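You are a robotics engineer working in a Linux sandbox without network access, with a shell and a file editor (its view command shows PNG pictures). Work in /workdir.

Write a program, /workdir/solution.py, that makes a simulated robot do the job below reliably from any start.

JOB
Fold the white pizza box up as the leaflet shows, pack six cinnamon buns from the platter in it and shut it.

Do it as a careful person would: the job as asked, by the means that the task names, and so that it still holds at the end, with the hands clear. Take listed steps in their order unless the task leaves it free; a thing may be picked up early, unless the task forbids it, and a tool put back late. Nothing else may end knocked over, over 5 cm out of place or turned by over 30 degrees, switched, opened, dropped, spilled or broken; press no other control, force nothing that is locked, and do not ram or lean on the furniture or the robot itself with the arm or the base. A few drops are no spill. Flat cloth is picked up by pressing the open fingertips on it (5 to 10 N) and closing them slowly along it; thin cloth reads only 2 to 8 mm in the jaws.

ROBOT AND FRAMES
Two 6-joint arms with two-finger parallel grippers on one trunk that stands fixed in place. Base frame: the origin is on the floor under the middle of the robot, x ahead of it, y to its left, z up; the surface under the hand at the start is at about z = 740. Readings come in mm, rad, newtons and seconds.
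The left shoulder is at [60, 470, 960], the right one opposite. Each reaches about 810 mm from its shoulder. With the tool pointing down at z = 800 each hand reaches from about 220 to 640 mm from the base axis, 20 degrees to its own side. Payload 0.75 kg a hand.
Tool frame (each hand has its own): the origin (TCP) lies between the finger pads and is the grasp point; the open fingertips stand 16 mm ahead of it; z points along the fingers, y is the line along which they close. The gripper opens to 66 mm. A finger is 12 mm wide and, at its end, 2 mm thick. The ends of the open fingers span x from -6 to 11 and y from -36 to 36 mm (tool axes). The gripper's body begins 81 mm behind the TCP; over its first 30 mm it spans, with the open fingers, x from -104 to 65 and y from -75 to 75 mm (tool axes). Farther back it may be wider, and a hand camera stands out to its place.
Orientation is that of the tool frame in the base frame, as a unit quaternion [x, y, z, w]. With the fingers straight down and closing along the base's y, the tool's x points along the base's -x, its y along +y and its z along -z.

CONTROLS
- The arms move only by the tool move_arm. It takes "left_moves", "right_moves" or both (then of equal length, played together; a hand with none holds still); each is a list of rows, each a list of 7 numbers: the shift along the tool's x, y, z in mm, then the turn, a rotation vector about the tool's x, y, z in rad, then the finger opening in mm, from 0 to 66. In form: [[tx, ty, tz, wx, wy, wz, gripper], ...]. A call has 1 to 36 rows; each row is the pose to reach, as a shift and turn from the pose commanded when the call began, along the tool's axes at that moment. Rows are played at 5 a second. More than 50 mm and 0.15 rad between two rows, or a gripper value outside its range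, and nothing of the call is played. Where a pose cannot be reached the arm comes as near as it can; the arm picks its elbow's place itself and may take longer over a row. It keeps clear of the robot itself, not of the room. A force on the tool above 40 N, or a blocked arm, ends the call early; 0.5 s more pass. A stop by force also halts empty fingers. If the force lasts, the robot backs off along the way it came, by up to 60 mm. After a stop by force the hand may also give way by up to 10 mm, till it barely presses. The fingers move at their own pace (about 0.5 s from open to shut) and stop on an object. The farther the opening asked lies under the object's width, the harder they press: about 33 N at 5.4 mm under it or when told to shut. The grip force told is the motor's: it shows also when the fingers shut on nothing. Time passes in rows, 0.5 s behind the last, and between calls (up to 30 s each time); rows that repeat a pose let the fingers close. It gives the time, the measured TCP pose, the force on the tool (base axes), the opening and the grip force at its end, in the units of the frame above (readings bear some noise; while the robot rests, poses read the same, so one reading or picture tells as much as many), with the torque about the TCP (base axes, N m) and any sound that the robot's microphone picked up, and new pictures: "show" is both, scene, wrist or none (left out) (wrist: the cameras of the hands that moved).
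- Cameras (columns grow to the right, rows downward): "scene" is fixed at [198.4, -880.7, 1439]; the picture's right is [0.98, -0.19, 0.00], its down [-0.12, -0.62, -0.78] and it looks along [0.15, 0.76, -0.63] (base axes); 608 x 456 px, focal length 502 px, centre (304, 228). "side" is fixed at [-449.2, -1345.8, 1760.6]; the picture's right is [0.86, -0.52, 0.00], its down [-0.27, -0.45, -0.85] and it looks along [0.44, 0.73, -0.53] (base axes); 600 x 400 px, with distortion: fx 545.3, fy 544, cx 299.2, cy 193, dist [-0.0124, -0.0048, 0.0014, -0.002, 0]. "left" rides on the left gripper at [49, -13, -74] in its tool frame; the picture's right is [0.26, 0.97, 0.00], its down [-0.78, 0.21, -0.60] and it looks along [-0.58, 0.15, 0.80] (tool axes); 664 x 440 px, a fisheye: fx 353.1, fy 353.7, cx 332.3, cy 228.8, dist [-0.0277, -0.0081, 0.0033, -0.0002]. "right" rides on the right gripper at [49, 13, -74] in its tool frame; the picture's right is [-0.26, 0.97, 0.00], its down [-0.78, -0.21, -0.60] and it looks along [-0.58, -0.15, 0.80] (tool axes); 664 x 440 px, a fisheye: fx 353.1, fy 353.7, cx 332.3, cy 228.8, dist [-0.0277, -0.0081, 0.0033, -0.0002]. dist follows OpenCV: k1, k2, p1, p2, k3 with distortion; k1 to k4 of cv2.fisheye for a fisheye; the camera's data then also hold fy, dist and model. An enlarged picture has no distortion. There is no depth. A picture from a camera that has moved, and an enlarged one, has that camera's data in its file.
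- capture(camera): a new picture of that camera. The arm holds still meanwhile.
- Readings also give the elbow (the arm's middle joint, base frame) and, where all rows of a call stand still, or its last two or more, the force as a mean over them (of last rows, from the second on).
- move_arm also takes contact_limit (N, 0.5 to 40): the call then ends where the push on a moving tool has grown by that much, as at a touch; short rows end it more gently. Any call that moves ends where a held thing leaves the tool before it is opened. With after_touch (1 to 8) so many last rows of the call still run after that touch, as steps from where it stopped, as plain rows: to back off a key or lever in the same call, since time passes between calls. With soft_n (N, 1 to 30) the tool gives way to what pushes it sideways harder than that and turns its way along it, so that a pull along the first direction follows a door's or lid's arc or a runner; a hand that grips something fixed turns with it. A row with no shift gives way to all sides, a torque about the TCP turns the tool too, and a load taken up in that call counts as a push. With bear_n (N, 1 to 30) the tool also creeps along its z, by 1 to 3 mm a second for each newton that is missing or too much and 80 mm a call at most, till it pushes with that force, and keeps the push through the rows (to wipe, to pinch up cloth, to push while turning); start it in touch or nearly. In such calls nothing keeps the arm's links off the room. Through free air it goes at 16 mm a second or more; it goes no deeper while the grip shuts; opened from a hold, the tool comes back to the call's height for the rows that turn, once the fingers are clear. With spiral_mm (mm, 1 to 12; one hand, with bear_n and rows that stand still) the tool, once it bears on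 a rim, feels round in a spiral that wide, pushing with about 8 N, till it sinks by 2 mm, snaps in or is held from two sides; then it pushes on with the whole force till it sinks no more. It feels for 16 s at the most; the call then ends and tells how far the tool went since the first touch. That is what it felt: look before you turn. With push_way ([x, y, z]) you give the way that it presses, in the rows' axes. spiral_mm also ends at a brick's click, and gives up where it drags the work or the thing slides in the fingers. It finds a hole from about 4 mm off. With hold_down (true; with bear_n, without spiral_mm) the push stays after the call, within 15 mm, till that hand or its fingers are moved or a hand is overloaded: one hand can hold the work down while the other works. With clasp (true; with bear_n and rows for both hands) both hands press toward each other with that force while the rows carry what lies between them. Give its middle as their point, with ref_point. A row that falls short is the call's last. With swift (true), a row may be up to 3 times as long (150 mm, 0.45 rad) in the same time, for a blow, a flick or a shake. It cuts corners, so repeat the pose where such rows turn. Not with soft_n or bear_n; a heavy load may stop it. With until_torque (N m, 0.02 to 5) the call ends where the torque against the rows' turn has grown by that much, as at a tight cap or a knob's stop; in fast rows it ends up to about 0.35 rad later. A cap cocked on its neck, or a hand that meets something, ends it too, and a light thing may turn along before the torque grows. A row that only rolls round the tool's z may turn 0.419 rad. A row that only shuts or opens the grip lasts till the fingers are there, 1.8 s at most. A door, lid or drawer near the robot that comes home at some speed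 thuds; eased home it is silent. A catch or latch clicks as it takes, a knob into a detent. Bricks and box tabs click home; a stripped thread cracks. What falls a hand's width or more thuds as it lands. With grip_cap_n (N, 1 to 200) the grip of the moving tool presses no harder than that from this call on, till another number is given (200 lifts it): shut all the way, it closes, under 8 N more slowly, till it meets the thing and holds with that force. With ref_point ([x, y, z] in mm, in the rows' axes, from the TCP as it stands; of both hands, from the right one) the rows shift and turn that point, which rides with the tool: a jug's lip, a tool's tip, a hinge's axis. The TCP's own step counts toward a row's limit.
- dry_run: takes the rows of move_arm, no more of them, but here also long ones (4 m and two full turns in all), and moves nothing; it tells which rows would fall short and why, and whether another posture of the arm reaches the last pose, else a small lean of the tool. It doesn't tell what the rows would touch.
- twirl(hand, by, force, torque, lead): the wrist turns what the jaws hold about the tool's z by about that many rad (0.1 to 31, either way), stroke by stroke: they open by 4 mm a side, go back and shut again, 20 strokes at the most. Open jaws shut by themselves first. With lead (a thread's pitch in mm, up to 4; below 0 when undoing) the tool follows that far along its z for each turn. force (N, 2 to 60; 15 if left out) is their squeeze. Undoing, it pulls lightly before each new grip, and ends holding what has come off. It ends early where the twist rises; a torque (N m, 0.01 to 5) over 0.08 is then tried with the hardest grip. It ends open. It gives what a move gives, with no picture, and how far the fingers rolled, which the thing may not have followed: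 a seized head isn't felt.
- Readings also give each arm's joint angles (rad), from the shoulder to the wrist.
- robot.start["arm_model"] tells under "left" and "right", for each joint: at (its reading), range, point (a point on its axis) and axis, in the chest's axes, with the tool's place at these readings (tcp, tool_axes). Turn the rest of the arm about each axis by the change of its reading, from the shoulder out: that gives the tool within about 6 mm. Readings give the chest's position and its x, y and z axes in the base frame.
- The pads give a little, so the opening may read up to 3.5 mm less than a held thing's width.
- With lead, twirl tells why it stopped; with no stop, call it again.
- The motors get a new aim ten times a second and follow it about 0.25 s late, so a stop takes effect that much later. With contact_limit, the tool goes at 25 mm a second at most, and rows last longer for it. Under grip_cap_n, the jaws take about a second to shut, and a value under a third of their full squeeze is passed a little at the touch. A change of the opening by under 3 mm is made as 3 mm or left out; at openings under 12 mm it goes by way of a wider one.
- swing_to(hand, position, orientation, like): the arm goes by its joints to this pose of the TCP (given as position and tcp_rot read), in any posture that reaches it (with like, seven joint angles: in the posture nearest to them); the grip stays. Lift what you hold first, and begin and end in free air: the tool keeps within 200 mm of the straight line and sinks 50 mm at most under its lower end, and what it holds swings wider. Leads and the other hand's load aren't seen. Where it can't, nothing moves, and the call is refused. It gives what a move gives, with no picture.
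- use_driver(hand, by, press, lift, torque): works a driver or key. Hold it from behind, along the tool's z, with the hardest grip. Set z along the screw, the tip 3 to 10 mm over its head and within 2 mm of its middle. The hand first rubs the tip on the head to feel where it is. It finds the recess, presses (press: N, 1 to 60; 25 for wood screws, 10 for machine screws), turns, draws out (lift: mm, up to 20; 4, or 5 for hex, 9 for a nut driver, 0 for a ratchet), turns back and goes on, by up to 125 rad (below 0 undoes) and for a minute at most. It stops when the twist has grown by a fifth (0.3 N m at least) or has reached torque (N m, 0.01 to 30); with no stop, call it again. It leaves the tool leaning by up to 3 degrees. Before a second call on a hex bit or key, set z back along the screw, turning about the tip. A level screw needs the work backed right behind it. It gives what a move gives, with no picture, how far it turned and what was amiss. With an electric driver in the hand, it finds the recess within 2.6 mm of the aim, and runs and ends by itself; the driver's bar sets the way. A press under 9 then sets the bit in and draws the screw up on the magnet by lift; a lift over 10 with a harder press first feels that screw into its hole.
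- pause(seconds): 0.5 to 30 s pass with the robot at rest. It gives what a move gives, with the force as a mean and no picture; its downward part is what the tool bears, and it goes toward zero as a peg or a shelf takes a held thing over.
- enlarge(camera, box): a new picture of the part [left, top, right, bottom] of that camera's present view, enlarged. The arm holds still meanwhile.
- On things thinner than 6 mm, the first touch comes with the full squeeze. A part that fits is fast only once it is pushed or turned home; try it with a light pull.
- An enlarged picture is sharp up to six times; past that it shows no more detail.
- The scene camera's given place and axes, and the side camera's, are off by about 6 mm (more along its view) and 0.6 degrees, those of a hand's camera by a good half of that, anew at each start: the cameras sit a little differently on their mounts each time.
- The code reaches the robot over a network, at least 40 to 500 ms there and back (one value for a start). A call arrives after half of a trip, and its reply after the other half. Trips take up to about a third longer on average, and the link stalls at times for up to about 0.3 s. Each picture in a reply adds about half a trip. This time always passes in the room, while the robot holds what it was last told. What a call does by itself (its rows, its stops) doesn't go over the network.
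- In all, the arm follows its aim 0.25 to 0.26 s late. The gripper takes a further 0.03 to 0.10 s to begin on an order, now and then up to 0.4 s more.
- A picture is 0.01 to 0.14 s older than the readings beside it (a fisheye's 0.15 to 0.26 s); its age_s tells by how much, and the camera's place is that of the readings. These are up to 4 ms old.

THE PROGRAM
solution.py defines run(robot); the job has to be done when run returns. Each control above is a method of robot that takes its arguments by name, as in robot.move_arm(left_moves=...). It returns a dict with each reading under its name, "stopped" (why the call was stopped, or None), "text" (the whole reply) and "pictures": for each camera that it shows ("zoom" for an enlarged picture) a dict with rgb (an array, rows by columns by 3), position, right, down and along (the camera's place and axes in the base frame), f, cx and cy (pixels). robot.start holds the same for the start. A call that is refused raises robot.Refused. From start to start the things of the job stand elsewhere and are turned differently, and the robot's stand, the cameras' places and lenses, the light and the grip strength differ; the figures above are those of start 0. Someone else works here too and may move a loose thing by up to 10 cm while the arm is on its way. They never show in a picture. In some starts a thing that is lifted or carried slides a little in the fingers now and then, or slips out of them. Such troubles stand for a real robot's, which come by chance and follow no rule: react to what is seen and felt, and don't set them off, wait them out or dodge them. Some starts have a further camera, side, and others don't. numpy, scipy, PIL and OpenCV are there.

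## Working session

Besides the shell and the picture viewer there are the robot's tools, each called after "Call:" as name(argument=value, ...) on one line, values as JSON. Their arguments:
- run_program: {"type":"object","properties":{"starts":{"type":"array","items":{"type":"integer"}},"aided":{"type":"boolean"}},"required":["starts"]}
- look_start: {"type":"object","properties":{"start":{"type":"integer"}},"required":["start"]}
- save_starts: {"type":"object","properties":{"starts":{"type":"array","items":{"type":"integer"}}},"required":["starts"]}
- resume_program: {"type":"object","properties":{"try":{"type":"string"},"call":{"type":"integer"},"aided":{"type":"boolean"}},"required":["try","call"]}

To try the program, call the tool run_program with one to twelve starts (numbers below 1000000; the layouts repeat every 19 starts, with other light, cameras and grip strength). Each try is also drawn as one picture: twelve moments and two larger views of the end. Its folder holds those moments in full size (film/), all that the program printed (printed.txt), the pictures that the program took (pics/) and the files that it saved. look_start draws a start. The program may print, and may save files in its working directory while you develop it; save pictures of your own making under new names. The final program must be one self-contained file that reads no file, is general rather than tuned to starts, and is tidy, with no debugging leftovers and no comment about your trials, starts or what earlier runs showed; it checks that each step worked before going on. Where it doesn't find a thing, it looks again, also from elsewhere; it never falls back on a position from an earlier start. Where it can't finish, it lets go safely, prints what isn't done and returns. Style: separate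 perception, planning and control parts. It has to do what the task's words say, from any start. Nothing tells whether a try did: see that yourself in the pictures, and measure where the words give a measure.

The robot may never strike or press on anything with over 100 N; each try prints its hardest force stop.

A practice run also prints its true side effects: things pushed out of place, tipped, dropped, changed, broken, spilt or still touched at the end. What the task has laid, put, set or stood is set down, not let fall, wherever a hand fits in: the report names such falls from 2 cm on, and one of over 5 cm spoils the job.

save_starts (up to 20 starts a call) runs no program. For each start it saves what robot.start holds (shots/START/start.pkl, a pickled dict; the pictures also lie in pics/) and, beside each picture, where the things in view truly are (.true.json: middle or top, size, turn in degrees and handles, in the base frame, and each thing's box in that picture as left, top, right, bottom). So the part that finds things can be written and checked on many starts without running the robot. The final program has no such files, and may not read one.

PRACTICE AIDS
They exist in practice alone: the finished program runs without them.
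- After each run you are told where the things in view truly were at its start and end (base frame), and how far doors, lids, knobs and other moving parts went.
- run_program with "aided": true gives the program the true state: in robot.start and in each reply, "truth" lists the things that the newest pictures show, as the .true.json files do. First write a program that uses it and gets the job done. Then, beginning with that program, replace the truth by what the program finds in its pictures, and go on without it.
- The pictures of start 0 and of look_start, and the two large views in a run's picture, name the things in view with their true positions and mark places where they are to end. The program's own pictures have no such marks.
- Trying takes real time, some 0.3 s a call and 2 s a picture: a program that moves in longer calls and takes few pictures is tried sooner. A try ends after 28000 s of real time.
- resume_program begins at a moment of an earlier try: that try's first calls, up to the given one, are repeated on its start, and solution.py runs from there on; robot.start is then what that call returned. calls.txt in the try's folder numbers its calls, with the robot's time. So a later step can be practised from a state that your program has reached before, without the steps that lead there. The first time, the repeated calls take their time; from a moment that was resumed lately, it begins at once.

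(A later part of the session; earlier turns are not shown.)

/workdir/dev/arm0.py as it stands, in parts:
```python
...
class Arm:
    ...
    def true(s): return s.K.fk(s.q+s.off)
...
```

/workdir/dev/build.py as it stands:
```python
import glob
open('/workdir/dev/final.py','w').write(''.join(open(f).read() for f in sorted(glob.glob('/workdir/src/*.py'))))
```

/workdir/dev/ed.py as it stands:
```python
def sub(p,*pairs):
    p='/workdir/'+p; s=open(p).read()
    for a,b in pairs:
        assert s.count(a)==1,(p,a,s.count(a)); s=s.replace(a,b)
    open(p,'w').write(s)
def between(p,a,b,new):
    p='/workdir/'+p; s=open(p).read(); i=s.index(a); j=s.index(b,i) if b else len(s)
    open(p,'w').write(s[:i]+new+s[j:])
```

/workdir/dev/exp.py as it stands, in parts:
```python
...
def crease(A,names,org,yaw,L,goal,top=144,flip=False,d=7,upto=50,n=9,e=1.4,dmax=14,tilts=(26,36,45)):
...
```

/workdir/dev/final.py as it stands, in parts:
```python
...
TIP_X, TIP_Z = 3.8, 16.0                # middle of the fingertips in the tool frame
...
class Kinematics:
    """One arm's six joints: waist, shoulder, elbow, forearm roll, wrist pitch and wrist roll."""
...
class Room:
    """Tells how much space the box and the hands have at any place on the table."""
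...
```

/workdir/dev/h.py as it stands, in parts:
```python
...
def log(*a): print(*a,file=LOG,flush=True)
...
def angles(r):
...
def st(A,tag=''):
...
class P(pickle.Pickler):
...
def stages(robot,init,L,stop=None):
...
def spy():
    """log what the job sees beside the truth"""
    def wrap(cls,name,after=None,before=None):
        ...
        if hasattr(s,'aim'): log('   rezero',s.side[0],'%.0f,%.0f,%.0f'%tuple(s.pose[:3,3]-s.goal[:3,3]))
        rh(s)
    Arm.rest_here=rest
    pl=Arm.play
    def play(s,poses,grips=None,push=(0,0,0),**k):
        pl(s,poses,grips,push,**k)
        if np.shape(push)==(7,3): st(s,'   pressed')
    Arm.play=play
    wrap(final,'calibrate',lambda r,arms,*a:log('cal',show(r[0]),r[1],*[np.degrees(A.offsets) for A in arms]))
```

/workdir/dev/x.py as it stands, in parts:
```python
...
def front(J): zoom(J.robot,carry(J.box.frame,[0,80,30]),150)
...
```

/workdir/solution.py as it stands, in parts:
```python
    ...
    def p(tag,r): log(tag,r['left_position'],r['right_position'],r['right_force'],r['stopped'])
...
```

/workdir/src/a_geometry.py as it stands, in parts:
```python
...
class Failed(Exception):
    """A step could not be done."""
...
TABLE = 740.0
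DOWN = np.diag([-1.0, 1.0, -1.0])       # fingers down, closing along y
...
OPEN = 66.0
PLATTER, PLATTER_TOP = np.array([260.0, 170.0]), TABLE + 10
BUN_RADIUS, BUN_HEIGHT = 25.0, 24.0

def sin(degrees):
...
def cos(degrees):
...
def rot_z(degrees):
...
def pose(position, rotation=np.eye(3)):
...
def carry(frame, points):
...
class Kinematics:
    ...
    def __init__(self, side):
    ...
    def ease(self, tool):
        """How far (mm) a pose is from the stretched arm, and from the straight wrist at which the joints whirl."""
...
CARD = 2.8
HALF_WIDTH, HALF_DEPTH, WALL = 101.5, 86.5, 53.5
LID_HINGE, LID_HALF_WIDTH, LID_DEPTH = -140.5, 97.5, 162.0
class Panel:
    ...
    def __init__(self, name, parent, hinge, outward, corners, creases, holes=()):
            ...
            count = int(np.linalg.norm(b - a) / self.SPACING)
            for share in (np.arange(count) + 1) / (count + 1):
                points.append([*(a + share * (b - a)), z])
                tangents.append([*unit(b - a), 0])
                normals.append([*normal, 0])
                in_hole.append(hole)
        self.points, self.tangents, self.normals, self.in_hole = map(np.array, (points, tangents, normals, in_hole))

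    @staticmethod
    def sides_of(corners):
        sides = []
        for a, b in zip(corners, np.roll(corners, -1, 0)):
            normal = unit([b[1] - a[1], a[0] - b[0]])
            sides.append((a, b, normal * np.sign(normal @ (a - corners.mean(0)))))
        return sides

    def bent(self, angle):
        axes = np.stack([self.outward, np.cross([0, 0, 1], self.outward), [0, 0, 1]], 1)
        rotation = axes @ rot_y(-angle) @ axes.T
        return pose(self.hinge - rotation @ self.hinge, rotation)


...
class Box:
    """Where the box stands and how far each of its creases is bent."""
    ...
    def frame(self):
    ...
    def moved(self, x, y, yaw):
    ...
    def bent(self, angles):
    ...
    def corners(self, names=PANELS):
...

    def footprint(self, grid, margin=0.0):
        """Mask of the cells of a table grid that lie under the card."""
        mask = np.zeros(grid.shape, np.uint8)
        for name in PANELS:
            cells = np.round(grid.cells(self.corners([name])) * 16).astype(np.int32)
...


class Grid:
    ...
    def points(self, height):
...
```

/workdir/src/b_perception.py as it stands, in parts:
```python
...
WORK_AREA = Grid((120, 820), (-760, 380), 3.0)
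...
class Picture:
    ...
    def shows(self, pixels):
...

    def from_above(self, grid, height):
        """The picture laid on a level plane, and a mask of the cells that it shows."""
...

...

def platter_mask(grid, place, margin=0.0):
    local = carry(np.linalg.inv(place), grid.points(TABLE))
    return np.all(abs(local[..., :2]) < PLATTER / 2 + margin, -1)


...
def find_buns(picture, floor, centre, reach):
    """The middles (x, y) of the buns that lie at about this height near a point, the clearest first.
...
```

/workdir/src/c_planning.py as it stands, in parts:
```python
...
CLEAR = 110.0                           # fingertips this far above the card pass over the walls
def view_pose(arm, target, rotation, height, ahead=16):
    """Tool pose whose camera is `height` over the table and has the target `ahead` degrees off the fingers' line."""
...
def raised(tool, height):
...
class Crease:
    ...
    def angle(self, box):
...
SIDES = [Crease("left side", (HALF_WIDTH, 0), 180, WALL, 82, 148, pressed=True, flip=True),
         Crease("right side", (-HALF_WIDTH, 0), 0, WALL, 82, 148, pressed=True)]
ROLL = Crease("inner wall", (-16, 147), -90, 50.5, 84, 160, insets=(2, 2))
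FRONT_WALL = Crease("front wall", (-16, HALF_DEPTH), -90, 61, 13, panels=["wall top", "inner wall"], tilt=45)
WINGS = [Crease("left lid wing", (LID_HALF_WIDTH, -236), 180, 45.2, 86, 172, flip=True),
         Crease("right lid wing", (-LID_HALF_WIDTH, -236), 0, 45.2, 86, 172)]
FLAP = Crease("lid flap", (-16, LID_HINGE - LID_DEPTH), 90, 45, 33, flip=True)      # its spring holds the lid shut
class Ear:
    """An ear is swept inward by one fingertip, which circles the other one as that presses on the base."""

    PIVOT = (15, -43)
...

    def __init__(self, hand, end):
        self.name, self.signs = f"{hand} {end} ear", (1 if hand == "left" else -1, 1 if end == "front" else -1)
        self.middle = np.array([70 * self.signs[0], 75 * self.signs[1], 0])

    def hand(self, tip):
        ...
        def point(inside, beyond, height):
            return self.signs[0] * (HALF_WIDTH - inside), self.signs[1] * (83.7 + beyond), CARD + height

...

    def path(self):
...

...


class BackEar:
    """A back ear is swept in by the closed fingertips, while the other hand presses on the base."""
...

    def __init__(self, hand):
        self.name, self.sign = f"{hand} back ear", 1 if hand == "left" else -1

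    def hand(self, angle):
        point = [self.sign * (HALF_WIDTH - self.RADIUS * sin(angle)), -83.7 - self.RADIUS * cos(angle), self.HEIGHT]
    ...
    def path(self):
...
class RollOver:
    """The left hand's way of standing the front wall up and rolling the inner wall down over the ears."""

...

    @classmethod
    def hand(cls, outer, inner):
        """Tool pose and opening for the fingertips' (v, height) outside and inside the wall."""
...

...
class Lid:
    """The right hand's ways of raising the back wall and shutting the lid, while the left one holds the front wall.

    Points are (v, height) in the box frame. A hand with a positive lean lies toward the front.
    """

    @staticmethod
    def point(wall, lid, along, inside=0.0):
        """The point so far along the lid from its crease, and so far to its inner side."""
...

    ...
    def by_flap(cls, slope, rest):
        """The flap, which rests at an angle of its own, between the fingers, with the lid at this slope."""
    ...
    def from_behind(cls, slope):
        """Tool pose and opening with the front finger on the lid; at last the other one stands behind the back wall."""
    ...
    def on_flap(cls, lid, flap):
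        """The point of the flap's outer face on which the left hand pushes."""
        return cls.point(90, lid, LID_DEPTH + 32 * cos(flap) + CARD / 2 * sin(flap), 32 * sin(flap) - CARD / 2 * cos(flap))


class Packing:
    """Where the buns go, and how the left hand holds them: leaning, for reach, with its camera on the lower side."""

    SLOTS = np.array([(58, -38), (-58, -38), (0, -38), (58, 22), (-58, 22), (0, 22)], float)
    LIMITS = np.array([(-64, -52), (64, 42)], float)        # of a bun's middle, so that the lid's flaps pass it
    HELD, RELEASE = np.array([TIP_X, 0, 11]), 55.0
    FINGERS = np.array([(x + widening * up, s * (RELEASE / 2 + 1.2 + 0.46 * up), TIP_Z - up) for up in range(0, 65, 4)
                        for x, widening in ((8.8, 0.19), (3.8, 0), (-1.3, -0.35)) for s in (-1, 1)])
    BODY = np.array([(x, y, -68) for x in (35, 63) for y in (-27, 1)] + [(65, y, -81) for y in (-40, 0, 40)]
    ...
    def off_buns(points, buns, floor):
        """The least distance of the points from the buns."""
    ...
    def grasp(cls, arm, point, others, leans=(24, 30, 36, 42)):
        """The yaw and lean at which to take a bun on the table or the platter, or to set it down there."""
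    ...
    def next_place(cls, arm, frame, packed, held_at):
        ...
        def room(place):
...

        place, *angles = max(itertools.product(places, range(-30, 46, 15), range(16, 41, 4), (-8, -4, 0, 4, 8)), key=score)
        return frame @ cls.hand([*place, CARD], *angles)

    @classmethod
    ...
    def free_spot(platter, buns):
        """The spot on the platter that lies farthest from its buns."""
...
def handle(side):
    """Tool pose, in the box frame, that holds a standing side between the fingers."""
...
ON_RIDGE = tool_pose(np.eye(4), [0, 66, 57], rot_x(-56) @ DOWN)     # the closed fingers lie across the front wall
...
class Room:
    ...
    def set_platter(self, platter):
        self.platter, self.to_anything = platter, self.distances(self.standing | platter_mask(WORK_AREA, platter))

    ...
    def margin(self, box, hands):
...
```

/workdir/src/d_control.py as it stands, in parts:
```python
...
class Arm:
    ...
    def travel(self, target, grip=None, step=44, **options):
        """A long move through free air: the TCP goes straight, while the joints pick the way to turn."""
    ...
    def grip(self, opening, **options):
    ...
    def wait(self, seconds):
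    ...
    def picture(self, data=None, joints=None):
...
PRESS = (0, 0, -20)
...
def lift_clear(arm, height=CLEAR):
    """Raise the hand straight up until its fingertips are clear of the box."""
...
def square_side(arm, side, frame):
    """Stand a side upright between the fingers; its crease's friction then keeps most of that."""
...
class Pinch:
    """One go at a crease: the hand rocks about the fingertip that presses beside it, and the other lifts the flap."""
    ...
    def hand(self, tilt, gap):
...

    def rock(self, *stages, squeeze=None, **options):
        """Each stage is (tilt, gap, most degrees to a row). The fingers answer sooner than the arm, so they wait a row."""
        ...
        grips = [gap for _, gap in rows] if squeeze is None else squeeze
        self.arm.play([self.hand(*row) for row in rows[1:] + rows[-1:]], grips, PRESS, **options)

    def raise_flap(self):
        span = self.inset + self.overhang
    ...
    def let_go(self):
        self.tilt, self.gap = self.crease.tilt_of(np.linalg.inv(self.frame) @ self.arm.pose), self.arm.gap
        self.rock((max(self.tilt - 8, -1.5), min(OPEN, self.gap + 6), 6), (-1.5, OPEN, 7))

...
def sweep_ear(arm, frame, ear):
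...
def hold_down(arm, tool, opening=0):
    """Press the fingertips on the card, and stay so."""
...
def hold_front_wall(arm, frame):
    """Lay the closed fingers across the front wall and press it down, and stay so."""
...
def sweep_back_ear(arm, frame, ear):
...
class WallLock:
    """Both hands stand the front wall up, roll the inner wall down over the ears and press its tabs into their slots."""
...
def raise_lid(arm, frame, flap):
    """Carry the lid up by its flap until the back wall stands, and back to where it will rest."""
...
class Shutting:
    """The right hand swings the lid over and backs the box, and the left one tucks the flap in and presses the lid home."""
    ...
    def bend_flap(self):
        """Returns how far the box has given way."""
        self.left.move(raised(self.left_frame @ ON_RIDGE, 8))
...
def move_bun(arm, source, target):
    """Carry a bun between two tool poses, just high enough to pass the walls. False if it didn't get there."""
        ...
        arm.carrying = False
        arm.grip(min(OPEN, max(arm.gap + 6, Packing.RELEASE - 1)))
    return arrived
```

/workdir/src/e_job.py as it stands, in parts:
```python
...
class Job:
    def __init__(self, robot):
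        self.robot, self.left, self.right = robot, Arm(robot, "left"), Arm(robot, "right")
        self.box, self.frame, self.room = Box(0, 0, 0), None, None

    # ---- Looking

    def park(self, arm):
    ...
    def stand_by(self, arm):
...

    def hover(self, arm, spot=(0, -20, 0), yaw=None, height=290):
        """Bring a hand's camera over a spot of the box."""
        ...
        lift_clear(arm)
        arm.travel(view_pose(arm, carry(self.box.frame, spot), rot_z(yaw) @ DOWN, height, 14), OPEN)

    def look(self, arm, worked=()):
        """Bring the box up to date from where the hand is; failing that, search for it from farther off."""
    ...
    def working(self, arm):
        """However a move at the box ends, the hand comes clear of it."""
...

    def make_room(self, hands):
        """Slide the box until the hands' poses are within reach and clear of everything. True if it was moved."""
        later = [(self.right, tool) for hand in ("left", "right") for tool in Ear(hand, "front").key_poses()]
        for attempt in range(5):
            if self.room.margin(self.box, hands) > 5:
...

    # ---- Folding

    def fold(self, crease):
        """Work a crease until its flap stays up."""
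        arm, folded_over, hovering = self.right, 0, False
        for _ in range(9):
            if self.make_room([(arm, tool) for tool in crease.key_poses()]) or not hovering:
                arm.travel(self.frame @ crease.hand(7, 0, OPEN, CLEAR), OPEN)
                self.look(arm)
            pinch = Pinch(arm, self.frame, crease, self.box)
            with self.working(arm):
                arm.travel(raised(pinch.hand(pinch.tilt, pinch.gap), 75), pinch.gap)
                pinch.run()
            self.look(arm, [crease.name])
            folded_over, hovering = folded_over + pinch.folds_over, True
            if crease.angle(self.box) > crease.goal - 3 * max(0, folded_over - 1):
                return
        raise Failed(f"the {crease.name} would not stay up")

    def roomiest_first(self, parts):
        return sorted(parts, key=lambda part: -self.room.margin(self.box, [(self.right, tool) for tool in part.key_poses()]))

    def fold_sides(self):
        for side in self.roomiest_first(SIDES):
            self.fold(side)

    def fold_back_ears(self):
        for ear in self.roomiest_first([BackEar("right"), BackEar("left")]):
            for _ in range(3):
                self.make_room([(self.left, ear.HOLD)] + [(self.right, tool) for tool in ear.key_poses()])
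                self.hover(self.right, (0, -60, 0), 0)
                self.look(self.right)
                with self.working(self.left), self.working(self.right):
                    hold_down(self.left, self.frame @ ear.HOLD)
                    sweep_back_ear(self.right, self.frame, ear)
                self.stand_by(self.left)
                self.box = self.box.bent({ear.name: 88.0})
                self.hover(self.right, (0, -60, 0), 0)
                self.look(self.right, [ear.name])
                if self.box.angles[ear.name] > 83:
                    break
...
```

```bash
cd /workdir && cat > /tmp/e.py <<'EOF'
import sys; sys.path.insert(0,'/workdir/dev')
from ed import *
sub('src/e_job.py',
('''        self.box, self.frame, self.room = Box(0, 0, 0), None, None

''','''        self.left.other, self.right.other = self.right, self.left
        self.box, self.frame, self.room = Box(0, 0, 0), None, None

    def persist(self, step, *arguments):
        """Do a step, and begin it anew if a hand is stopped on the way."""
        for _ in range(3):
            try:
                return step(*arguments)
            except Stopped as stop:
                why = stop
                self.retire()
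        raise Failed(f"a hand was stopped again and again ({why})")

    def retire(self):
        """Let go, and take both hands away from the work, the higher one first."""
        for arm in sorted((self.left, self.right), key=lambda arm: -arm.pose[2, 3]):
            with contextlib.suppress(Stopped):
                arm.grip(min(OPEN, arm.gap + 16))
                self.park(arm)

'''),
('''    def make_room(self, hands):
        """Slide the box until the hands' poses are within reach and clear of everything. True if it was moved."""
        later = [(self.right, tool) for hand in ("left", "right") for tool in Ear(hand, "front").key_poses()]
''','''    def poses_of(self, *parts):
        return [(self.right, tool) for part in parts for tool in part.key_poses()]

    def make_room(self, hands, later=()):
        """Slide the box until the hands' poses are within reach and clear of everything. True if it was moved."""
'''))
between('src/e_job.py','    # ---- Folding',None,'''    # ---- Folding

    def fold(self, crease, later=()):
        """Work a crease until its flap stays up."""
        arm, folded_over, hovering = self.right, 0, False
        for _ in range(10):
            if crease.angle(self.box) > crease.goal - 3 * max(0, folded_over - 1):
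                return
            if self.make_room(self.poses_of(crease), later) or not hovering:
                lift_clear(arm)
                arm.travel(self.frame @ crease.hand(7, 0, OPEN, CLEAR), OPEN)
                self.look(arm)
            pinch = Pinch(arm, self.frame, crease, self.box)
            with self.working(arm):
                arm.travel(raised(pinch.hand(pinch.tilt, pinch.gap), 75), pinch.gap)
                pinch.run()
            self.look(arm, [crease.name])
            folded_over, hovering = folded_over + pinch.folds_over, True
        raise Failed(f"the {crease.name} would not stay up")

    def fold_front_ear(self, ear, later):
        arm = self.right
        for attempt in range(5):
            self.make_room(self.poses_of(ear), later)
            self.hover(arm, ear.middle, 0, 230)
            self.look(arm)
            with self.working(arm):
                sweep_ear(arm, self.frame, ear)
            self.hover(arm, ear.middle, 0, 230)
            self.look(arm, [ear.name])
            if self.box.angles[ear.name] > 72 - 2 * attempt:
                return
        raise Failed(f"the {ear.name} would not stay in")

    def fold_back_ear(self, ear, later):
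        for _ in range(3):
            self.make_room([(self.left, ear.HOLD)] + self.poses_of(ear), later)
            self.hover(self.right, (0, -60, 0), 0)
            self.look(self.right)
            with self.working(self.left), self.working(self.right):
                hold_down(self.left, self.frame @ ear.HOLD)
                sweep_back_ear(self.right, self.frame, ear)
            self.stand_by(self.left)
            self.box = self.box.bent({ear.name: 88.0})
            self.hover(self.right, (0, -60, 0), 0)
            self.look(self.right, [ear.name])
            if self.box.angles[ear.name] > 83:
                return
        raise Failed(f"the {ear.name} would not stay in")

    def each(self, step, parts, later=()):
        """Do a step for a pair of parts, first for the one at which there is more room."""
        first, second = sorted(parts, key=lambda part: -self.room.margin(self.box, self.poses_of(part)))
        self.persist(step, first, self.poses_of(second) + list(later))
        self.persist(step, second, later)

    def square_sides(self):
        for side in SIDES:
            self.make_room([(self.right, handle(side.name))])
            self.hover(self.right)
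            self.look(self.right)
            with self.working(self.right):
                square_side(self.right, side.name, self.frame)
            self.box = self.box.bent({side.name: max(self.box.angles[side.name], 82)})

    def lock_front_wall(self):
        left, right = self.left, self.right
        for _ in range(4):
            self.make_room(RollOver.key_poses(left, right))
            self.hover(right)
            self.look(right)
            clicked = False
            with self.working(left), self.working(right):
                hold_down(right, self.frame @ RollOver.HOLD, 10)
                left.travel(view_pose(left, carry(self.box.frame, [0, 110, 0]), rot_z(-70) @ DOWN, 240, 30), OPEN)
                self.look(left)
                clicked = WallLock(left, right, self.frame).run(self.box.angles["front wall"])
            self.stand_by(left)
            self.box = self.box.bent(RollOver.LOCKED if clicked else RollOver.SPRUNG)
            self.hover(right, (0, 50, 0))
            self.look(right, ["front wall"])
            if self.box.angles["front wall"] > 80:
                self.box = self.box.bent(RollOver.LOCKED)
                return
        raise Failed("the front wall would not lock")

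    def look_at_lid(self):
        self.hover(self.right, (0, -150, 0), 0, 400)
        self.look(self.right, ["back wall"])
        return self.box.angles["back wall"] + 0.75 * self.box.angles["lid"]

    def raise_back_wall(self):
        for _ in range(3):
            self.make_room(Lid.key_poses(self.left, self.right) + [(self.left, tool) for tool in Packing.key_poses()])
            self.hover(self.right, (0, -150, 0), 0)
            self.look(self.right)
            with self.working(self.left):
                hold_front_wall(self.left, self.frame)
                with contextlib.suppress(Stopped):
                    raise_lid(self.right, self.frame, self.box.angles["lid flap"])
                lift_clear(self.right, 260)
            self.box = self.box.bent({"back wall": 35.0, "lid": 3.0})
            if self.look_at_lid() > 20:
                return
        raise Failed("the back wall would not stay up")

    def fold_box(self):
        ears, back_ears = [Ear("right"), Ear("left")], [BackEar("right"), BackEar("left")]
        self.each(self.fold, SIDES, self.poses_of(*ears))
        self.each(self.fold_front_ear, ears)
        self.persist(self.fold, ROLL)
        self.persist(self.fold, FRONT_WALL)
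        self.persist(self.square_sides)
        self.persist(self.lock_front_wall)
        self.each(self.fold_back_ear, back_ears)
        self.each(self.fold, WINGS)
        self.persist(self.fold, FLAP)
        self.persist(self.raise_back_wall)

    # ---- The buns

    def buns_in(self, picture):
        """The buns that a picture shows on the platter, on the card and on the table, as points under their middles."""
        found = []
        for floor in (PLATTER_TOP, TABLE + CARD / 2):
            buns = find_buns(picture, floor, picture.centre_on(floor), 280)
            on_platter = platter_holds(self.room.platter, buns)
            found += [[*bun, floor] for bun in buns[on_platter == (floor == PLATTER_TOP)]]
        return np.reshape(found, (-1, 3))

    def buns_at_platter(self, height=250):
        view = view_pose(self.left, self.room.platter[:3, 3], rot_z(-60) @ DOWN, height, 22)
        lift_clear(self.left)
        self.left.travel(view, OPEN)
        return self.buns_in(self.left.picture())

    def close_in_on(self, bun):
        """Bring the left hand before a bun and aim anew from there. Returns the grasp and its lean, or None."""
        arm, others = self.left, np.empty((0, 3))
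        for _ in range(4):
            yaw, lean = Packing.grasp(arm, bun, others[:, :2])
            lift_clear(arm, 85)
            arm.travel(Packing.hand(bun, yaw, lean) @ pose([0, 0, -110]), OPEN)
            buns = self.buns_in(arm.picture())
            distances = np.linalg.norm(buns[:, :2] - bun[:2], axis=1)
            if not np.any(distances < 130):
                return None
            bun, others = buns[distances.argmin()], np.delete(buns, distances.argmin(), 0)
            if distances.min() < 12 and Packing.grasp(arm, bun, others[:, :2])[0] == yaw:
                break
        return Packing.hand(bun, yaw, lean), lean

    def clear_blank(self):
        """Put any bun that lies on the blank, or close to it, back on the platter."""
        for _ in range(6):
            self.hover(self.right, (0, 30, 0), 90, 330)
            self.look(self.right)
            buns = self.buns_in(self.right.picture())
            strays = buns[(buns[:, 2] < PLATTER_TOP) & self.box.is_near(buns, 60)]
            if not len(strays):
                return
            self.park(self.right)
            on_platter = self.buns_at_platter()[:, :2]
            spot = Packing.free_spot(self.room.platter, on_platter)
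            aimed = self.close_in_on(strays[0])
            if aimed:
                with self.working(self.left):
                    move_bun(self.left, aimed[0], Packing.hand(spot, *Packing.grasp(self.left, spot, on_platter, [aimed[1]])))
            self.park(self.left)
        raise Failed("the blank could not be cleared")

    def packed_buns(self, expected):
        """The (u, v) of the buns in the box; if there are fewer than expected, the most that any of three views shows."""
        packed = np.empty((0, 2))
        for yaw, height in ((-70, 270), (-30, 300), (-100, 330)):
            self.hover(self.left, (0, 0, 0), yaw, height, 24)
            self.look(self.left)
            buns = carry(np.linalg.inv(self.frame), self.buns_in(self.left.picture()))[:, :2]
            packed = max(packed, buns[np.all(abs(buns) < (HALF_WIDTH, HALF_DEPTH), 1)], key=len)
            if len(packed) >= expected:
                break
        return packed

    def pack(self):
        arm, expected = self.left, 0
        self.park(self.right)
        for _ in range(14):
            packed = self.packed_buns(expected)
            if len(packed) >= BUNS:
                return
            expected, loose = len(packed), []
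            for height in (250, 330, 420):
                if not len(loose):
                    buns = self.buns_at_platter(height)
                    loose = buns[~self.box.is_near(buns, 0)]
            if not len(loose):
                raise Failed(f"only {len(packed)} buns were found")
            aimed = self.close_in_on(Packing.first_bun(arm, loose))
            if aimed:
                with self.working(arm):
                    expected += move_bun(arm, aimed[0], Packing.next_place(arm, self.frame, packed, aimed[1]))
        raise Failed("the buns would not go into the box")

    # ---- Shutting

    def is_shut(self):
        self.stand_by(self.left)
        self.left.wait(3)
        self.box = self.box.bent(Lid.SHUT)
        self.hover(self.right, (0, 0, 0), 0, 400)
        self.look(self.right)
        return self.box.angles["back wall"] + self.box.angles["lid"] > 172

    def shut(self):
        for _ in range(3):
            self.hover(self.left, (0, 30, 0), -70, 270, 24)
            self.look(self.left)
            left_frame = self.frame
            slope = self.look_at_lid()
            with self.working(self.left):
                with contextlib.suppress(Stopped):
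                    Shutting(self.left, self.right, left_frame, self.frame).run(slope)
                lift_clear(self.right, 260)
            if self.is_shut():
                return
        raise Failed("the lid would not stay shut")


def run(robot):
    job = Job(robot)
    steps = [("find the blank", job.survey), ("clear the blank", job.clear_blank), ("fold the box", job.fold_box),
             ("pack the buns", job.pack), ("shut the box", job.shut)]
    try:
        while steps:
            job.persist(steps[0][1])
            print("Done:", steps.pop(0)[0])
    except (Failed, robot.Refused) as why:
        print(f"Not done: {', '.join(name for name, _ in steps)}; {why}")
    job.retire()
''')
sub('src/e_job.py',('''    def hover(self, arm, spot=(0, -20, 0), yaw=None, height=290):''','''    def hover(self, arm, spot=(0, -20, 0), yaw=None, height=290, ahead=14):'''),
('rot_z(yaw) @ DOWN, height, 14), OPEN)','rot_z(yaw) @ DOWN, height, ahead), OPEN)'))
sub('src/a_geometry.py',('BUN_RADIUS, BUN_HEIGHT = 25.0, 24.0','BUNS, BUN_RADIUS, BUN_HEIGHT = 6, 25.0, 24.0'),
('''    def footprint(self, grid, margin=0.0):''','''    def is_near(self, points, margin):
        """Which of the points lie, seen from above, no farther than this outside the card's outline."""
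        outline = cv2.convexHull(np.float32(self.corners()[:, :2]))
        return np.array([cv2.pointPolygonTest(outline, (float(x), float(y)), True) > -margin for x, y, _ in points], bool)

    def footprint(self, grid, margin=0.0):'''))
sub('src/b_perception.py',('''def platter_mask(grid, place, margin=0.0):
    local = carry(np.linalg.inv(place), grid.points(TABLE))
    return np.all(abs(local[..., :2]) < PLATTER / 2 + margin, -1)
''','''def platter_holds(platter, xy):
    return np.all(abs((xy - platter[:2, 3]) @ platter[:2, :2]) < PLATTER / 2, -1)
'''),
('''    def from_above(self, grid, height):''','''    def centre_on(self, height):
        """Where the middle of the picture lies on a level plane, but no farther off than the camera is high."""
        eye, along = self.place[:3, 3], self.place[:3, 2]
        return eye[:2] + along[:2] * (eye[2] - height) / max(-along[2], 0.7)

    def from_above(self, grid, height):'''))
sub('src/c_planning.py',('platter_mask(WORK_AREA, platter)','platter_holds(platter, WORK_AREA.xy)'),
('''    def __init__(self, hand, end):
        self.name, self.signs = f"{hand} {end} ear", (1 if hand == "left" else -1, 1 if end == "front" else -1)
        self.middle = np.array([70 * self.signs[0], 75 * self.signs[1], 0])
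''','''    def __init__(self, hand):
        self.name, self.sign = f"{hand} front ear", 1 if hand == "left" else -1
        self.middle = np.array([70 * self.sign, 75, 0])
'''),
('return self.signs[0] * (HALF_WIDTH - inside), self.signs[1] * (83.7 + beyond), CARD + height','return self.sign * (HALF_WIDTH - inside), 83.7 + beyond, CARD + height'),
('"""An ear is swept inward','"""A front ear is swept inward'),
('''    Points are (v, height) in the box frame. A hand with a positive lean lies toward the front.
    """
''','''    Points are (v, height) in the box frame. A hand with a positive lean lies toward the front.
    """

    SHUT = {"back wall": 88.0, "lid": 93.0, "lid flap": 86.0, "left lid wing": 89.0, "right lid wing": 89.0}
'''),
('''        return cls.point(90, lid, LID_DEPTH + 32 * cos(flap) + CARD / 2 * sin(flap), 32 * sin(flap) - CARD / 2 * cos(flap))
''','''        return cls.point(90, lid, LID_DEPTH + 32 * cos(flap) + CARD / 2 * sin(flap), 32 * sin(flap) - CARD / 2 * cos(flap))

    @classmethod
    def key_poses(cls, left, right):
        return ([(left, tool) for tool in (ON_RIDGE, cls.hand((120, 170), 55), cls.hand((61, 58), 55))]
                + [(right, tool) for tool in (cls.by_flap(0, 40), cls.by_flap(100, 40), cls.from_behind(148)[0])])
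'''),
('''    @classmethod
    def next_place(cls, arm, frame, packed, held_at):''','''    @staticmethod
    def first_bun(arm, buns):
        """The nearest bun goes first: the hand leans over its place to take the others."""
        return buns[np.linalg.norm(buns - arm.kinematics.shoulder, axis=1).argmin()]

    @classmethod
    def next_place(cls, arm, frame, packed, held_at):'''))
sub('src/d_control.py',('"""Returns how far the box has given way."""','"""Returns the v of the finger behind the back wall, before the box is pushed against it."""'),
('''    def rock(self, *stages, squeeze=None, **options):''','''    def rock(self, *stages, squeeze=None, push=PRESS, **options):'''),
('''grips, PRESS, **options)

    def raise_flap''','''grips, push, **options)

    def raise_flap'''),
('''        self.rock((max(self.tilt - 8, -1.5), min(OPEN, self.gap + 6), 6), (-1.5, OPEN, 7))''','''        self.rock((max(self.tilt - 8, -1.5), min(OPEN, self.gap + 6), 6), (-1.5, OPEN, 7), push=(0, 0, -15))'''))
EOF
python3 /tmp/e.py && python3 dev/build.py && cd dev && python3 -c "import final" && grep -n platter_mask ../src/*.py *.py | head
```

```text
Traceback (most recent call last):
  File "<string>", line 1, in <module>
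    import final
  File "/workdir/dev/final.py", line 970, in <module>
    class Packing:
  File "/workdir/dev/final.py", line 976, in Packing
    FINGERS = np.array([(x + widening * up, s * (RELEASE / 2 + 1.2 + 0.46 * up), TIP_Z - up) for up in range(0, 65, 4)
                                                 ^^^^^^^
NameError: name 'RELEASE' is not defined
```

```bash
cd /workdir && cat > /tmp/e.py <<'EOF'
import sys; sys.path.insert(0,'/workdir/dev')
from ed import *
sub('src/c_planning.py',('''    HELD, RELEASE = np.array([TIP_X, 0, 11]), 55.0
    FINGERS = np.array([(x + widening * up, s * (RELEASE / 2 + 1.2 + 0.46 * up), TIP_Z - up) for up in range(0, 65, 4)
''','''    HELD = np.array([TIP_X, 0, 11])
    FINGERS = np.array([(x + widening * up, s * (BUN_RADIUS + 3.7 + 0.46 * up), TIP_Z - up) for up in range(0, 65, 4)
'''))
sub('src/d_control.py',('arm.grip(min(OPEN, max(arm.gap + 6, Packing.RELEASE - 1)))','arm.grip(min(OPEN, max(arm.gap + 6, 2 * BUN_RADIUS + 4)))'))
EOF
python3 /tmp/e.py && python3 dev/build.py && cd dev && python3 -c "import final"; ls; grep -l "Room(" *.py; python3 -c "
import json,glob
for s in (0,5,12):
  names=set()
  for f in glob.glob('../shots/%d/**/*.true.json'%s,recursive=True)+glob.glob('../shots/pics/*_%d_*.true.json'%s):
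    for t in json.load(open(f))['things']: names.add(t['name'])
  print(names)
"; ls ../shots/pics | head -8
```

```text
L
M
__pycache__
arm0.py
build.py
cal0.pkl
cal0.py
cal1.py
cal2.py
ck
ed.py
exp.py
final.py
fing.py
h.py
kin0.py
lib0.py
mont.py
obs.pkl
outline.py
rect.py
rect_raw.png
sag0.py
sag1.py
sag2.py
sag3.py
sag4.py
sol_exp1.py
t_cal.py
t_edge.py
t_find.py
t_obs.py
t_plan.py
tip0.py
tip1.py
top.py
v.py
vis0.py
x.py
x_roll.py
y.py
final.py
t_plan.py
{'platter', 'white pizza box right side', 'white pizza box left front ear', 'white pizza box inside', 'white pizza box right front ear', 'white pizza box inner wall', 'white pizza box front wall', 'white pizza box', 'cinnamon bun', 'white pizza box wall top', 'white pizza box left side'}
{'platter', 'white pizza box right side', 'white pizza box inside', 'white pizza box right back ear', 'white pizza box right front ear', 'white pizza box inner wall', 'white pizza box front wall', 'white pizza box', 'cinnamon bun', 'white pizza box wall top', 'white pizza box back wall'}
{'platter', 'white pizza box right side', 'white pizza box inside', 'white pizza box right back ear', 'white pizza box right front ear', 'white pizza box inner wall', 'white pizza box front wall', 'white pizza box', 'cinnamon bun', 'white pizza box wall top', 'white pizza box back wall'}ls: cannot access '../shots/pics': No such file or directory
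```

```bash
cd /workdir/dev && cat t_plan.py; python3 -c "
import pickle;o=pickle.load(open('obs.pkl','rb'));print(type(o),len(o), [ (k,type(v)) for k,v in list(o.items())[:2]] if isinstance(o,dict) else '')"; ls ../shots/3/pics ../shots/3
```

```text
import sys,pickle,time; sys.path.insert(0,'/workdir/dev')
from final import *
from types import SimpleNamespace as NS
R=NS(kinematics=Kinematics('right'))
for s,(m,box,pl) in pickle.load(open('/workdir/dev/obs.pkl','rb')).items():
    room=Room(m,pl); o=['%d [%.0f %.0f %.0f]'%(s,box.x,box.y,box.yaw)]; t=time.time()
    def mr(hands,tag):
        global box
        for k in range(4):
            if room.margin(box,hands)>5: break
            movers=[(None,DRAG)]+[(sd,handle(sd)) for sd in ('left side','right side') if box.angles[sd]>60 and room.margin(box,[(R,handle(sd))])>-3]
            g,_,sd=max([(*room.best_place(box,hands,(R,tl),bool(sd),H(Ear('left','front'))+H(Ear('right','front'))),sd) for sd,tl in movers],key=lambda o:o[1]+3*bool(o[2]))
            if (g.x,g.y,g.yaw)==(box.x,box.y,box.yaw): break
            box=g; o.append('>%s%.0f,%.0f,%.0f'%((sd or 'd')[0],g.x,g.y,g.yaw))
        o.append('%s:%.0f'%(tag,room.margin(box,hands)))
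    H=lambda c:[(R,t) for t in c.key_poses()]
    for c in sorted(SIDES,key=lambda c:-room.margin(box,H(c))):
        n=list(c.shares)[0]; mr(H(c),n[0]+'s'); box=box.bent({n:76})
    for h in sorted(('right','left'),key=lambda h:-room.margin(box,H(Ear(h,'front')))): e=Ear(h,'front'); mr(H(e),h[0]+'e'); box=box.bent({e.name:75})
    mr(H(ROLL),'roll'); box=box.bent({'wall top':17,'inner wall':76}); mr(H(FRONT_WALL),'fw'); box=box.bent({'front wall':90,'wall top':90,'inner wall':90,'left side':90,'right side':90,'left front ear':90,'right front ear':90})
    for h in sorted(('right','left'),key=lambda h:-room.margin(box,H(Ear(h,'back')))): e=Ear(h,'back'); mr(H(e),h[0]+'b'); box=box.bent({e.name:75})
    for c in LID_FLAPS: n=list(c.shares)[0]; mr(H(c),n[:2]); box=box.bent({n:85})
    print(*o,'%.0fs'%(time.time()-t))
<class 'dict'> 19 [(0, <class 'tuple'>), (1, <class 'tuple'>)]
../shots/3:
pics
start.pkl

../shots/3/pics:
000_left.json
000_left.png
000_left.true.json
000_right.json
000_right.png
000_right.true.json
000_scene.json
000_scene.png
000_scene.true.json
000_side.json
000_side.png
000_side.true.json
```

```bash
cd /workdir/dev && cat > t_plan.py <<'EOF'
import sys,pickle,time,json,glob; sys.path.insert(0,'/workdir/dev')
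import final
from final import *
np.set_printoptions(suppress=True,precision=0)
class A:
    def __init__(s,side): s.kinematics=Kinematics(side); s.side=side
R,L=A('right'),A('left')
sel=[int(a) for a in sys.argv[1:]]
out={}
for s,(m,box,pl) in pickle.load(open('/workdir/dev/obs.pkl','rb')).items():
    if sel and s not in sel: continue
    J=Job.__new__(Job); J.left,J.right=L,R; J.box=Box(box.x,box.y,box.yaw); J.frame=J.box.frame; J.room=Room(m,pl); o=['%d [%.0f %.0f %.0f]'%(s,box.x,box.y,box.yaw)]; t=time.time()
    J.hover=J.look=lambda *a,**k:None
    final.lift_clear=lambda *a:None
    final.drag=lambda *a:o.append('>d'); final.slide_by_side=lambda a,sd,*b:o.append('>'+sd[0])
    def mr(hands,tag,later=()):
        try:
            if J.make_room(hands,later): o[-1]+='%.0f,%.0f,%.0f'%(J.box.x,J.box.y,J.box.yaw)
        except Failed: o.append('FAIL')
        mg=J.room.margin(J.box,hands); o.append(tag+(':%.0f'%mg if mg<5 else ''))
    def step(tag,ang,extra=[]):
        def f(p,later=()): mr(extra+J.poses_of(p),p.name[0]+tag,later); J.box=J.box.bent({p.name:ang})
        return f
    ears=[Ear('right'),Ear('left')]
    J.each(step('s',80),SIDES,J.poses_of(*ears)); J.each(step('e',73),ears)
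    mr(J.poses_of(ROLL),'roll'); J.box=J.box.bent({'wall top':17,'inner wall':70}); mr(J.poses_of(FRONT_WALL),'fw'); J.box=J.box.bent({'front wall':20})
    mr(RollOver.key_poses(L,R),'lock'); J.box=J.box.bent(RollOver.LOCKED)
    J.each(step('b',87,[(L,BackEar.HOLD)]),[BackEar('right'),BackEar('left')]); J.each(step('w',88),WINGS); mr(J.poses_of(FLAP),'flap'); J.box=J.box.bent({'lid flap':42})
    mr(Lid.key_poses(L,R)+[(L,t) for t in Packing.key_poses()],'lid')
    out[s]=(J.box,pl)
    print(*o,'%.0fs'%(time.time()-t),flush=True)
if not sel: pickle.dump(out,open('/tmp/plan.pkl','wb'))
EOF
python3 t_plan.py
```

```text
0 [330 -150 7] >d348,-180,7 ls >l402,-174,0 rs re >l342,-192,0 le roll fw >l330,-162,4 lock >l324,-156,0 lb >l390,-138,0 rb rw >l330,-198,0 lw flap >l324,-96,0 lid 2s
1 [468 -180 -5] rs >r402,-198,0 ls re le roll fw >l348,-168,-4 lock lb >l396,-126,0 rb lw rw flap >l330,-96,0 lid 1s
2 [433 -127 -2] rs >r396,-162,0 ls le re roll fw >l342,-168,0 lock lb >l396,-126,0 rb lw rw flap >l324,-96,0 lid 1s
3 [350 -173 -12] >d372,-174,-12 ls >l414,-198,0 rs re >l348,-198,0 le roll fw >l330,-162,4 lock lb >l396,-126,0 rb lw rw flap >l324,-96,0 lid 2s
4 [439 -230 -9] rs >r384,-228,0 ls le re roll fw >l330,-162,4 lock lb >l396,-126,0 rb lw rw flap >l324,-96,0 lid 1s
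5 [394 -260 -22] >d402,-222,-22 rs:4 >r366,-204,-4 ls >r402,-252,-4 re >d336,-228,-4 le roll fw >l342,-168,0 lock >l312,-102,0 lb >l390,-132,0 rb rw >l330,-198,0 lw flap >l312,-108,8 lid 2s
6 [343 -222 5] ls >l414,-198,0 rs re >l330,-198,0 le roll fw >l330,-162,4 lock lb >l396,-126,0 rb rw lw flap >l324,-96,0 lid 2s
7 [452 -199 5] rs >r378,-282,0 ls le >l414,-216,0 re roll fw >l342,-168,0 lock lb >l396,-126,0 rb lw rw flap >l318,-102,4 lid 2s
8 [447 -191 -7] >d438,-222,-7 ls rs re le roll fw >l366,-174,-16 lock >l396,-126,0 lb rb lw rw flap >l366,-96,0 lid:-8 2s
9 [333 -170 9] >d336,-240,9 ls >d426,-300,9 rs re >d318,-252,9 le >l330,-204,0 roll fw >l324,-186,0 lock:-6 >l318,-162,-4 lb >l384,-126,8 rb rw >l366,-198,0 lw flap >l324,-96,0 lid 2s
10 [454 -242 8] >d420,-216,8 rs ls re le roll fw >l330,-162,4 lock lb >l396,-126,0 rb lw rw flap >l318,-102,4 lid 1s
11 [358 -183 16] >d336,-210,16 ls >l402,-210,0 rs re >l330,-204,0 le roll fw >l330,-162,4 lock >l324,-66,0 lb >l390,-138,0 rb rw >l324,-198,0 lw flap >l324,-96,0 lid 2s
12 [437 -230 2] ls rs re le roll fw >l360,-174,-8 lock:3 >l396,-126,0 lb rb lw rw flap >l >l312,-108,4 lid 2s
13 [374 -222 0] >d390,-288,0 rs >d306,-204,0 ls le >d402,-252,0 re roll fw >d336,-156,0 lock:3 >l300,-174,0 lb >d390,-132,0 rb rw >d330,-198,0 lw flap >l324,-96,0 lid 2s
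14 [373 -169 -4] >d330,-204,-4 ls >d408,-222,-4 rs re >d318,-204,-4 le roll fw >l330,-162,4 lock >l300,-144,0 lb >l384,-144,0 rb >r402,-264,0 rw lw flap >d324,-96,0 lid 2s
15 [472 -254 0] rs >r420,-240,0 ls re le roll fw >l342,-168,0 lock lb >l396,-126,0 rb lw rw flap >l312,-108,4 lid 1s
16 [428 -155 15] >d438,-234,15 rs ls re le roll fw >l330,-162,4 lock lb >l396,-126,0 rb lw rw flap >l324,-96,0 lid 1s
17 [399 -274 -35] >d408,-276,-35 rs >r372,-276,0 ls >l336,-216,0 le >l408,-216,0 re roll fw >l330,-162,4 lock lb >l396,-126,0 rb lw rw flap >l318,-102,4 lid 2s
18 [512 -260 -10] rs >r438,-228,0 ls re le roll fw >l360,-174,0 lock:-4 >l420,-114,0 lb rb lw rw flap >l342,-102,4 lid:2 2s
```

```bash
cd /workdir/dev && cat > t_pack.py <<'EOF'
import sys,pickle,time,json,glob; sys.path.insert(0,'/workdir/dev')
from final import *
np.set_printoptions(suppress=True,precision=0,linewidth=200)
class A:
    def __init__(s,side): s.kinematics=Kinematics(side); s.side=side
R,L=A('right'),A('left')
obs=pickle.load(open('/workdir/dev/obs.pkl','rb'))
for s,(box,pl) in pickle.load(open('/tmp/plan.pkl','rb')).items():
    if len(sys.argv)>1 and str(s) not in sys.argv: continue
    buns=[]
    for f in glob.glob('../shots/%d/pics/*.true.json'%s):
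        for t in json.load(open(f))['things']:
            if t['name']=='cinnamon bun' and t['foot_top_z'][0]>748 and not any(np.hypot(*(np.array(b[:2])-t['centre'][:2]))<5 for b in buns): buns.append([*t['centre'][:2],750])
    buns=np.array(buns,float)
    if len(buns)<6: buns=np.vstack([buns,Packing.free_spot(pl,buns[:,:2])])
    room=Room(obs[s][0],pl)
    packed=np.empty((0,2)); o=[]; t0=time.time()
    while len(buns):
        b=Packing.first_bun(L,buns); buns=buns[np.linalg.norm(buns-b,axis=1)>1]
        yaw,lean=Packing.grasp(L,b,buns[:,:2]); src=Packing.hand(b,yaw,lean)
        T=Packing.next_place(L,box.frame,packed,lean); loc=np.linalg.inv(box.frame)@T; p=carry(loc,Packing.HELD)
        pts=carry(loc,np.vstack([Packing.FINGERS,Packing.BODY])); u,v,h=pts.T
        ow=np.maximum(np.min([100-abs(u),78-v,v+81],0),h-57).min()
        dl=np.degrees(np.arccos(np.clip(src[2,:3]@T[2,:3],-1,1)))
        o.append('(%.0f,%.0f e%.0f/%.0f w%.0f b%.0f t%.0f)'%(p[0],p[1],Packing.ease(L,src),Packing.ease(L,T),ow,min(99,Packing.off_buns(pts,packed,CARD)),dl))
        packed=np.vstack([packed,p[:2]])
    print(s,'%.0f,%.0f'%(pl[0,3],pl[1,3]),*o,'%.0fs'%(time.time()-t0))
    if s in (8,18): print('   ',[round(room.margin(box,[h])) for h in Lid.key_poses(L,R)+[(L,t) for t in Packing.key_poses()]])
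EOF
python3 t_pack.py
```

```text
0 377,143 (58,-38 e27/8 w9 b99 t8) (-58,-38 e11/6 w5 b22 t9) (0,-38 e15/7 w6 b1 t0) (58,22 e8/16 w4 b11 t9) (-58,22 e10/33 w4 b13 t8) (0,22 e26/26 w6 b1 t11) 1s
1 445,148 (58,-38 e37/5 w9 b99 t8) (-58,-38 e26/3 w5 b22 t9) (0,-38 e28/4 w6 b1 t0) (58,22 e19/13 w4 b11 t9) (-58,22 e28/30 w4 b13 t8) (0,22 e55/24 w6 b1 t11) 1s
2 464,193 (58,-38 e33/8 w9 b99 t8) (-58,-38 e14/6 w5 b22 t9) (0,-38 e27/7 w6 b1 t0) (58,22 e8/16 w4 b11 t9) (-58,22 e32/33 w4 b13 t8) (0,22 e48/26 w6 b1 t11) 1s
3 355,146 (58,-38 e9/8 w9 b99 t8) (-58,-38 e36/6 w5 b22 t9) (0,-38 e12/7 w6 b1 t0) (58,22 e24/16 w4 b11 t9) (-58,22 e26/33 w4 b13 t8) (0,22 e17/26 w6 b1 t11) 1s
4 430,95 (58,-38 e14/8 w9 b99 t8) (-58,-38 e9/6 w5 b22 t9) (0,-38 e15/7 w6 b1 t0) (58,22 e30/16 w4 b11 t9) (-58,22 e45/33 w4 b13 t8) (0,22 e52/26 w6 b1 t11) 1s
5 346,98 (58,-38 e12/9 w5 b99 t9) (-58,-38 e14/4 w5 b22 t9) (0,-38 e9/7 w11 b3 t8) (58,22 e10/11 w4 b11 t9) (-58,22 e16/19 w4 b13 t8) (0,22 e31/12 w6 b1 t11) 1s
6 342,147 (58,-38 e10/8 w9 b99 t8) (-58,-38 e33/6 w5 b22 t9) (0,-38 e12/7 w6 b1 t0) (58,22 e21/16 w4 b11 t9) (-58,22 e23/33 w4 b13 t8) (0,22 e12/26 w6 b1 t11) 1s
7 405,100 (58,-38 e9/5 w9 b99 t8) (-58,-38 e28/6 w5 b22 t9) (0,-38 e8/6 w9 b2 t4) (58,22 e23/14 w4 b11 t9) (-58,22 e25/28 w4 b13 t8) (0,22 e59/19 w6 b1 t11) 1s
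8 476,100 (58,-38 e23/5 w6 b99 t13) (-58,-38 e9/7 w4 b20 t16) (0,-38 e22/7 w10 b1 t6) (58,22 e45/5 w3 b13 t9) (-58,22 e58/12 w4 b13 t8) (0,22 e21/9 w6 b1 t11) 1s
    [3, 3, 3, 3, -7, 3, -8, -6]
9 336,148 (58,-38 e9/8 w9 b99 t8) (-58,-38 e32/6 w5 b22 t9) (0,-38 e11/7 w6 b1 t0) (58,22 e21/16 w4 b11 t9) (-58,22 e21/33 w4 b13 t8) (0,22 e13/26 w6 b1 t11) 1s
10 405,100 (58,-38 e9/5 w9 b99 t8) (-58,-38 e28/6 w5 b22 t9) (0,-38 e8/6 w9 b2 t4) (58,22 e23/14 w4 b11 t9) (-58,22 e25/28 w4 b13 t8) (0,22 e56/19 w6 b1 t11) 1s
11 352,142 (58,-38 e13/8 w9 b99 t8) (-58,-38 e36/6 w5 b22 t9) (0,-38 e11/7 w6 b1 t0) (58,22 e26/16 w4 b11 t9) (-58,22 e26/33 w4 b13 t8) (0,22 e18/26 w6 b1 t11) 1s
12 470,92 (58,-38 e27/8 w5 b99 t9) (-58,-38 e17/3 w5 b22 t9) (-0,-38 e27/9 w11 b3 t8) (58,22 e50/11 w4 b11 t9) (-58,22 e53/22 w4 b13 t8) (0,22 e27/16 w6 b1 t11) 1s
13 370,146 (58,-38 e25/8 w9 b99 t8) (-58,-38 e10/6 w5 b22 t9) (0,-38 e10/7 w6 b1 t0) (58,22 e28/16 w4 b11 t9) (-58,22 e10/33 w4 b13 t8) (0,22 e24/26 w6 b1 t11) 1s
14 335,141 (58,-38 e8/8 w9 b99 t2) (-58,-38 e84/6 w5 b22 t9) (0,-38 e14/7 w6 b1 t0) (58,22 e25/16 w4 b11 t9) (-58,22 e25/33 w4 b13 t8) (0,22 e16/26 w6 b1 t11) 1s
15 466,94 (58,-38 e25/8 w5 b99 t9) (-58,-38 e15/3 w5 b22 t9) (-0,-38 e25/9 w11 b3 t8) (58,22 e47/11 w4 b11 t9) (-58,22 e50/22 w4 b13 t8) (0,22 e32/16 w6 b1 t11) 1s
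16 461,146 (58,-38 e11/8 w9 b99 t8) (-58,-38 e27/6 w5 b22 t9) (0,-38 e11/7 w6 b1 t0) (58,22 e25/16 w4 b11 t9) (-58,22 e39/33 w4 b13 t8) (0,22 e63/26 w6 b1 t11) 1s
17 405,100 (58,-38 e9/5 w9 b99 t8) (-58,-38 e28/6 w5 b22 t9) (0,-38 e8/6 w9 b2 t4) (58,22 e23/14 w4 b11 t9) (-58,22 e25/28 w4 b13 t8) (0,22 e56/19 w6 b1 t11) 1s
18 454,93 (58,-38 e21/6 w11 b99 t12) (-58,-38 e12/9 w4 b26 t11) (0,-38 e15/9 w10 b1 t6) (58,22 e44/3 w4 b11 t9) (-58,22 e48/22 w4 b13 t8) (0,22 e36/11 w6 b1 t11) 1s
    [3, 9, 6, 9, 9, 9, 2, 3]
```

```bash
cd /workdir && cat > /tmp/e.py <<'EOF'
import sys; sys.path.insert(0,'/workdir/dev')
from ed import *
sub('src/c_planning.py',('''        place, *angles = max(itertools.product(places, range(-30, 46, 15), range(16, 41, 4), (-8, -4, 0, 4, 8)), key=score)
        return frame @ cls.hand([*place, CARD], *angles)
''','''        options = itertools.product(places, range(-30, 46, 15), range(16, 41, 4), (-8, -4, 0, 4, 8))
        place, yaw, lean, tilt = max(options, key=score)
        return frame @ cls.hand([*place, CARD + BUN_RADIUS * sin(np.hypot(lean - held_at, tilt))], yaw, lean, tilt)
'''))
sub('dev/h.py',('''    wrap(final,'calibrate',''','''    def tbuns(J): return np.reshape([t['centre']+[t['tilt']] for t in J.robot.last.get('truth') or [] if t['name']=='cinnamon bun'],(-1,4))
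    def buns(r,J,picture):
        T=tbuns(J); o=[]
        for b in r:
            d=T[:,:2]-b[:2]; k=np.linalg.norm(d,axis=1).argmin() if len(T) else None
            o.append('?%.0f,%.0f'%tuple(b[:2]) if k is None or np.linalg.norm(d[k])>20 else '%.0f,%.0f'%tuple(-d[k]))
        o+=['MISS%.0f,%.0f,%.0f,t%.0f'%tuple(t) for t in T if not len(r) or np.linalg.norm(r[:,:2]-t[:2],axis=1).min()>20]
        log('  buns',J.robot.n,'t%.0f'%J.robot.t,*o); pickle.dump((picture.data,picture.place,picture.fingers,T),open('buns%03d.pkl'%J.robot.n,'wb'))
    wrap(Job,'buns_in',buns)
    wrap(final,'move_bun',lambda r,arm,*a:st(arm,'  moved %s'%r))
    wrap(final,'holds_bun',lambda r,arm:st(arm,'  grip'))
    wrap(Job,'packed_buns',lambda r,*a:log('packed',*['%.0f,%.0f'%tuple(b) for b in r]))
    wrap(Job,'retire',before=lambda J:log('RETIRE'))
    for cls,names in ((WallLock,('stand_up','square_sides','roll','seat')),(Shutting,('swing_over','bend_flap','tuck','press_home'))):
        for n in names: wrap(cls,n,lambda r,s,*a,n=n:st(s.left,'  %s %s'%(n,r)))
    wrap(final,'raise_lid',lambda r,arm,*a:st(arm,'  raised'))
    wrap(final,'calibrate','''))
EOF
python3 /tmp/e.py && python3 dev/build.py && cat > solution.py <<'EOF'
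import sys; sys.path.insert(0,'/workdir/dev')
from h import *
spy()
def lid(J):
    J.left.other,J.right.other=J.right,J.left
    J.persist(J.raise_back_wall)
def run(robot):
    stages(robot,Job,[('wings',None),('lid',lid),('pack',Job.pack),('shut',Job.shut),('end',Job.retire)])
EOF
```

```text
(no output)
```

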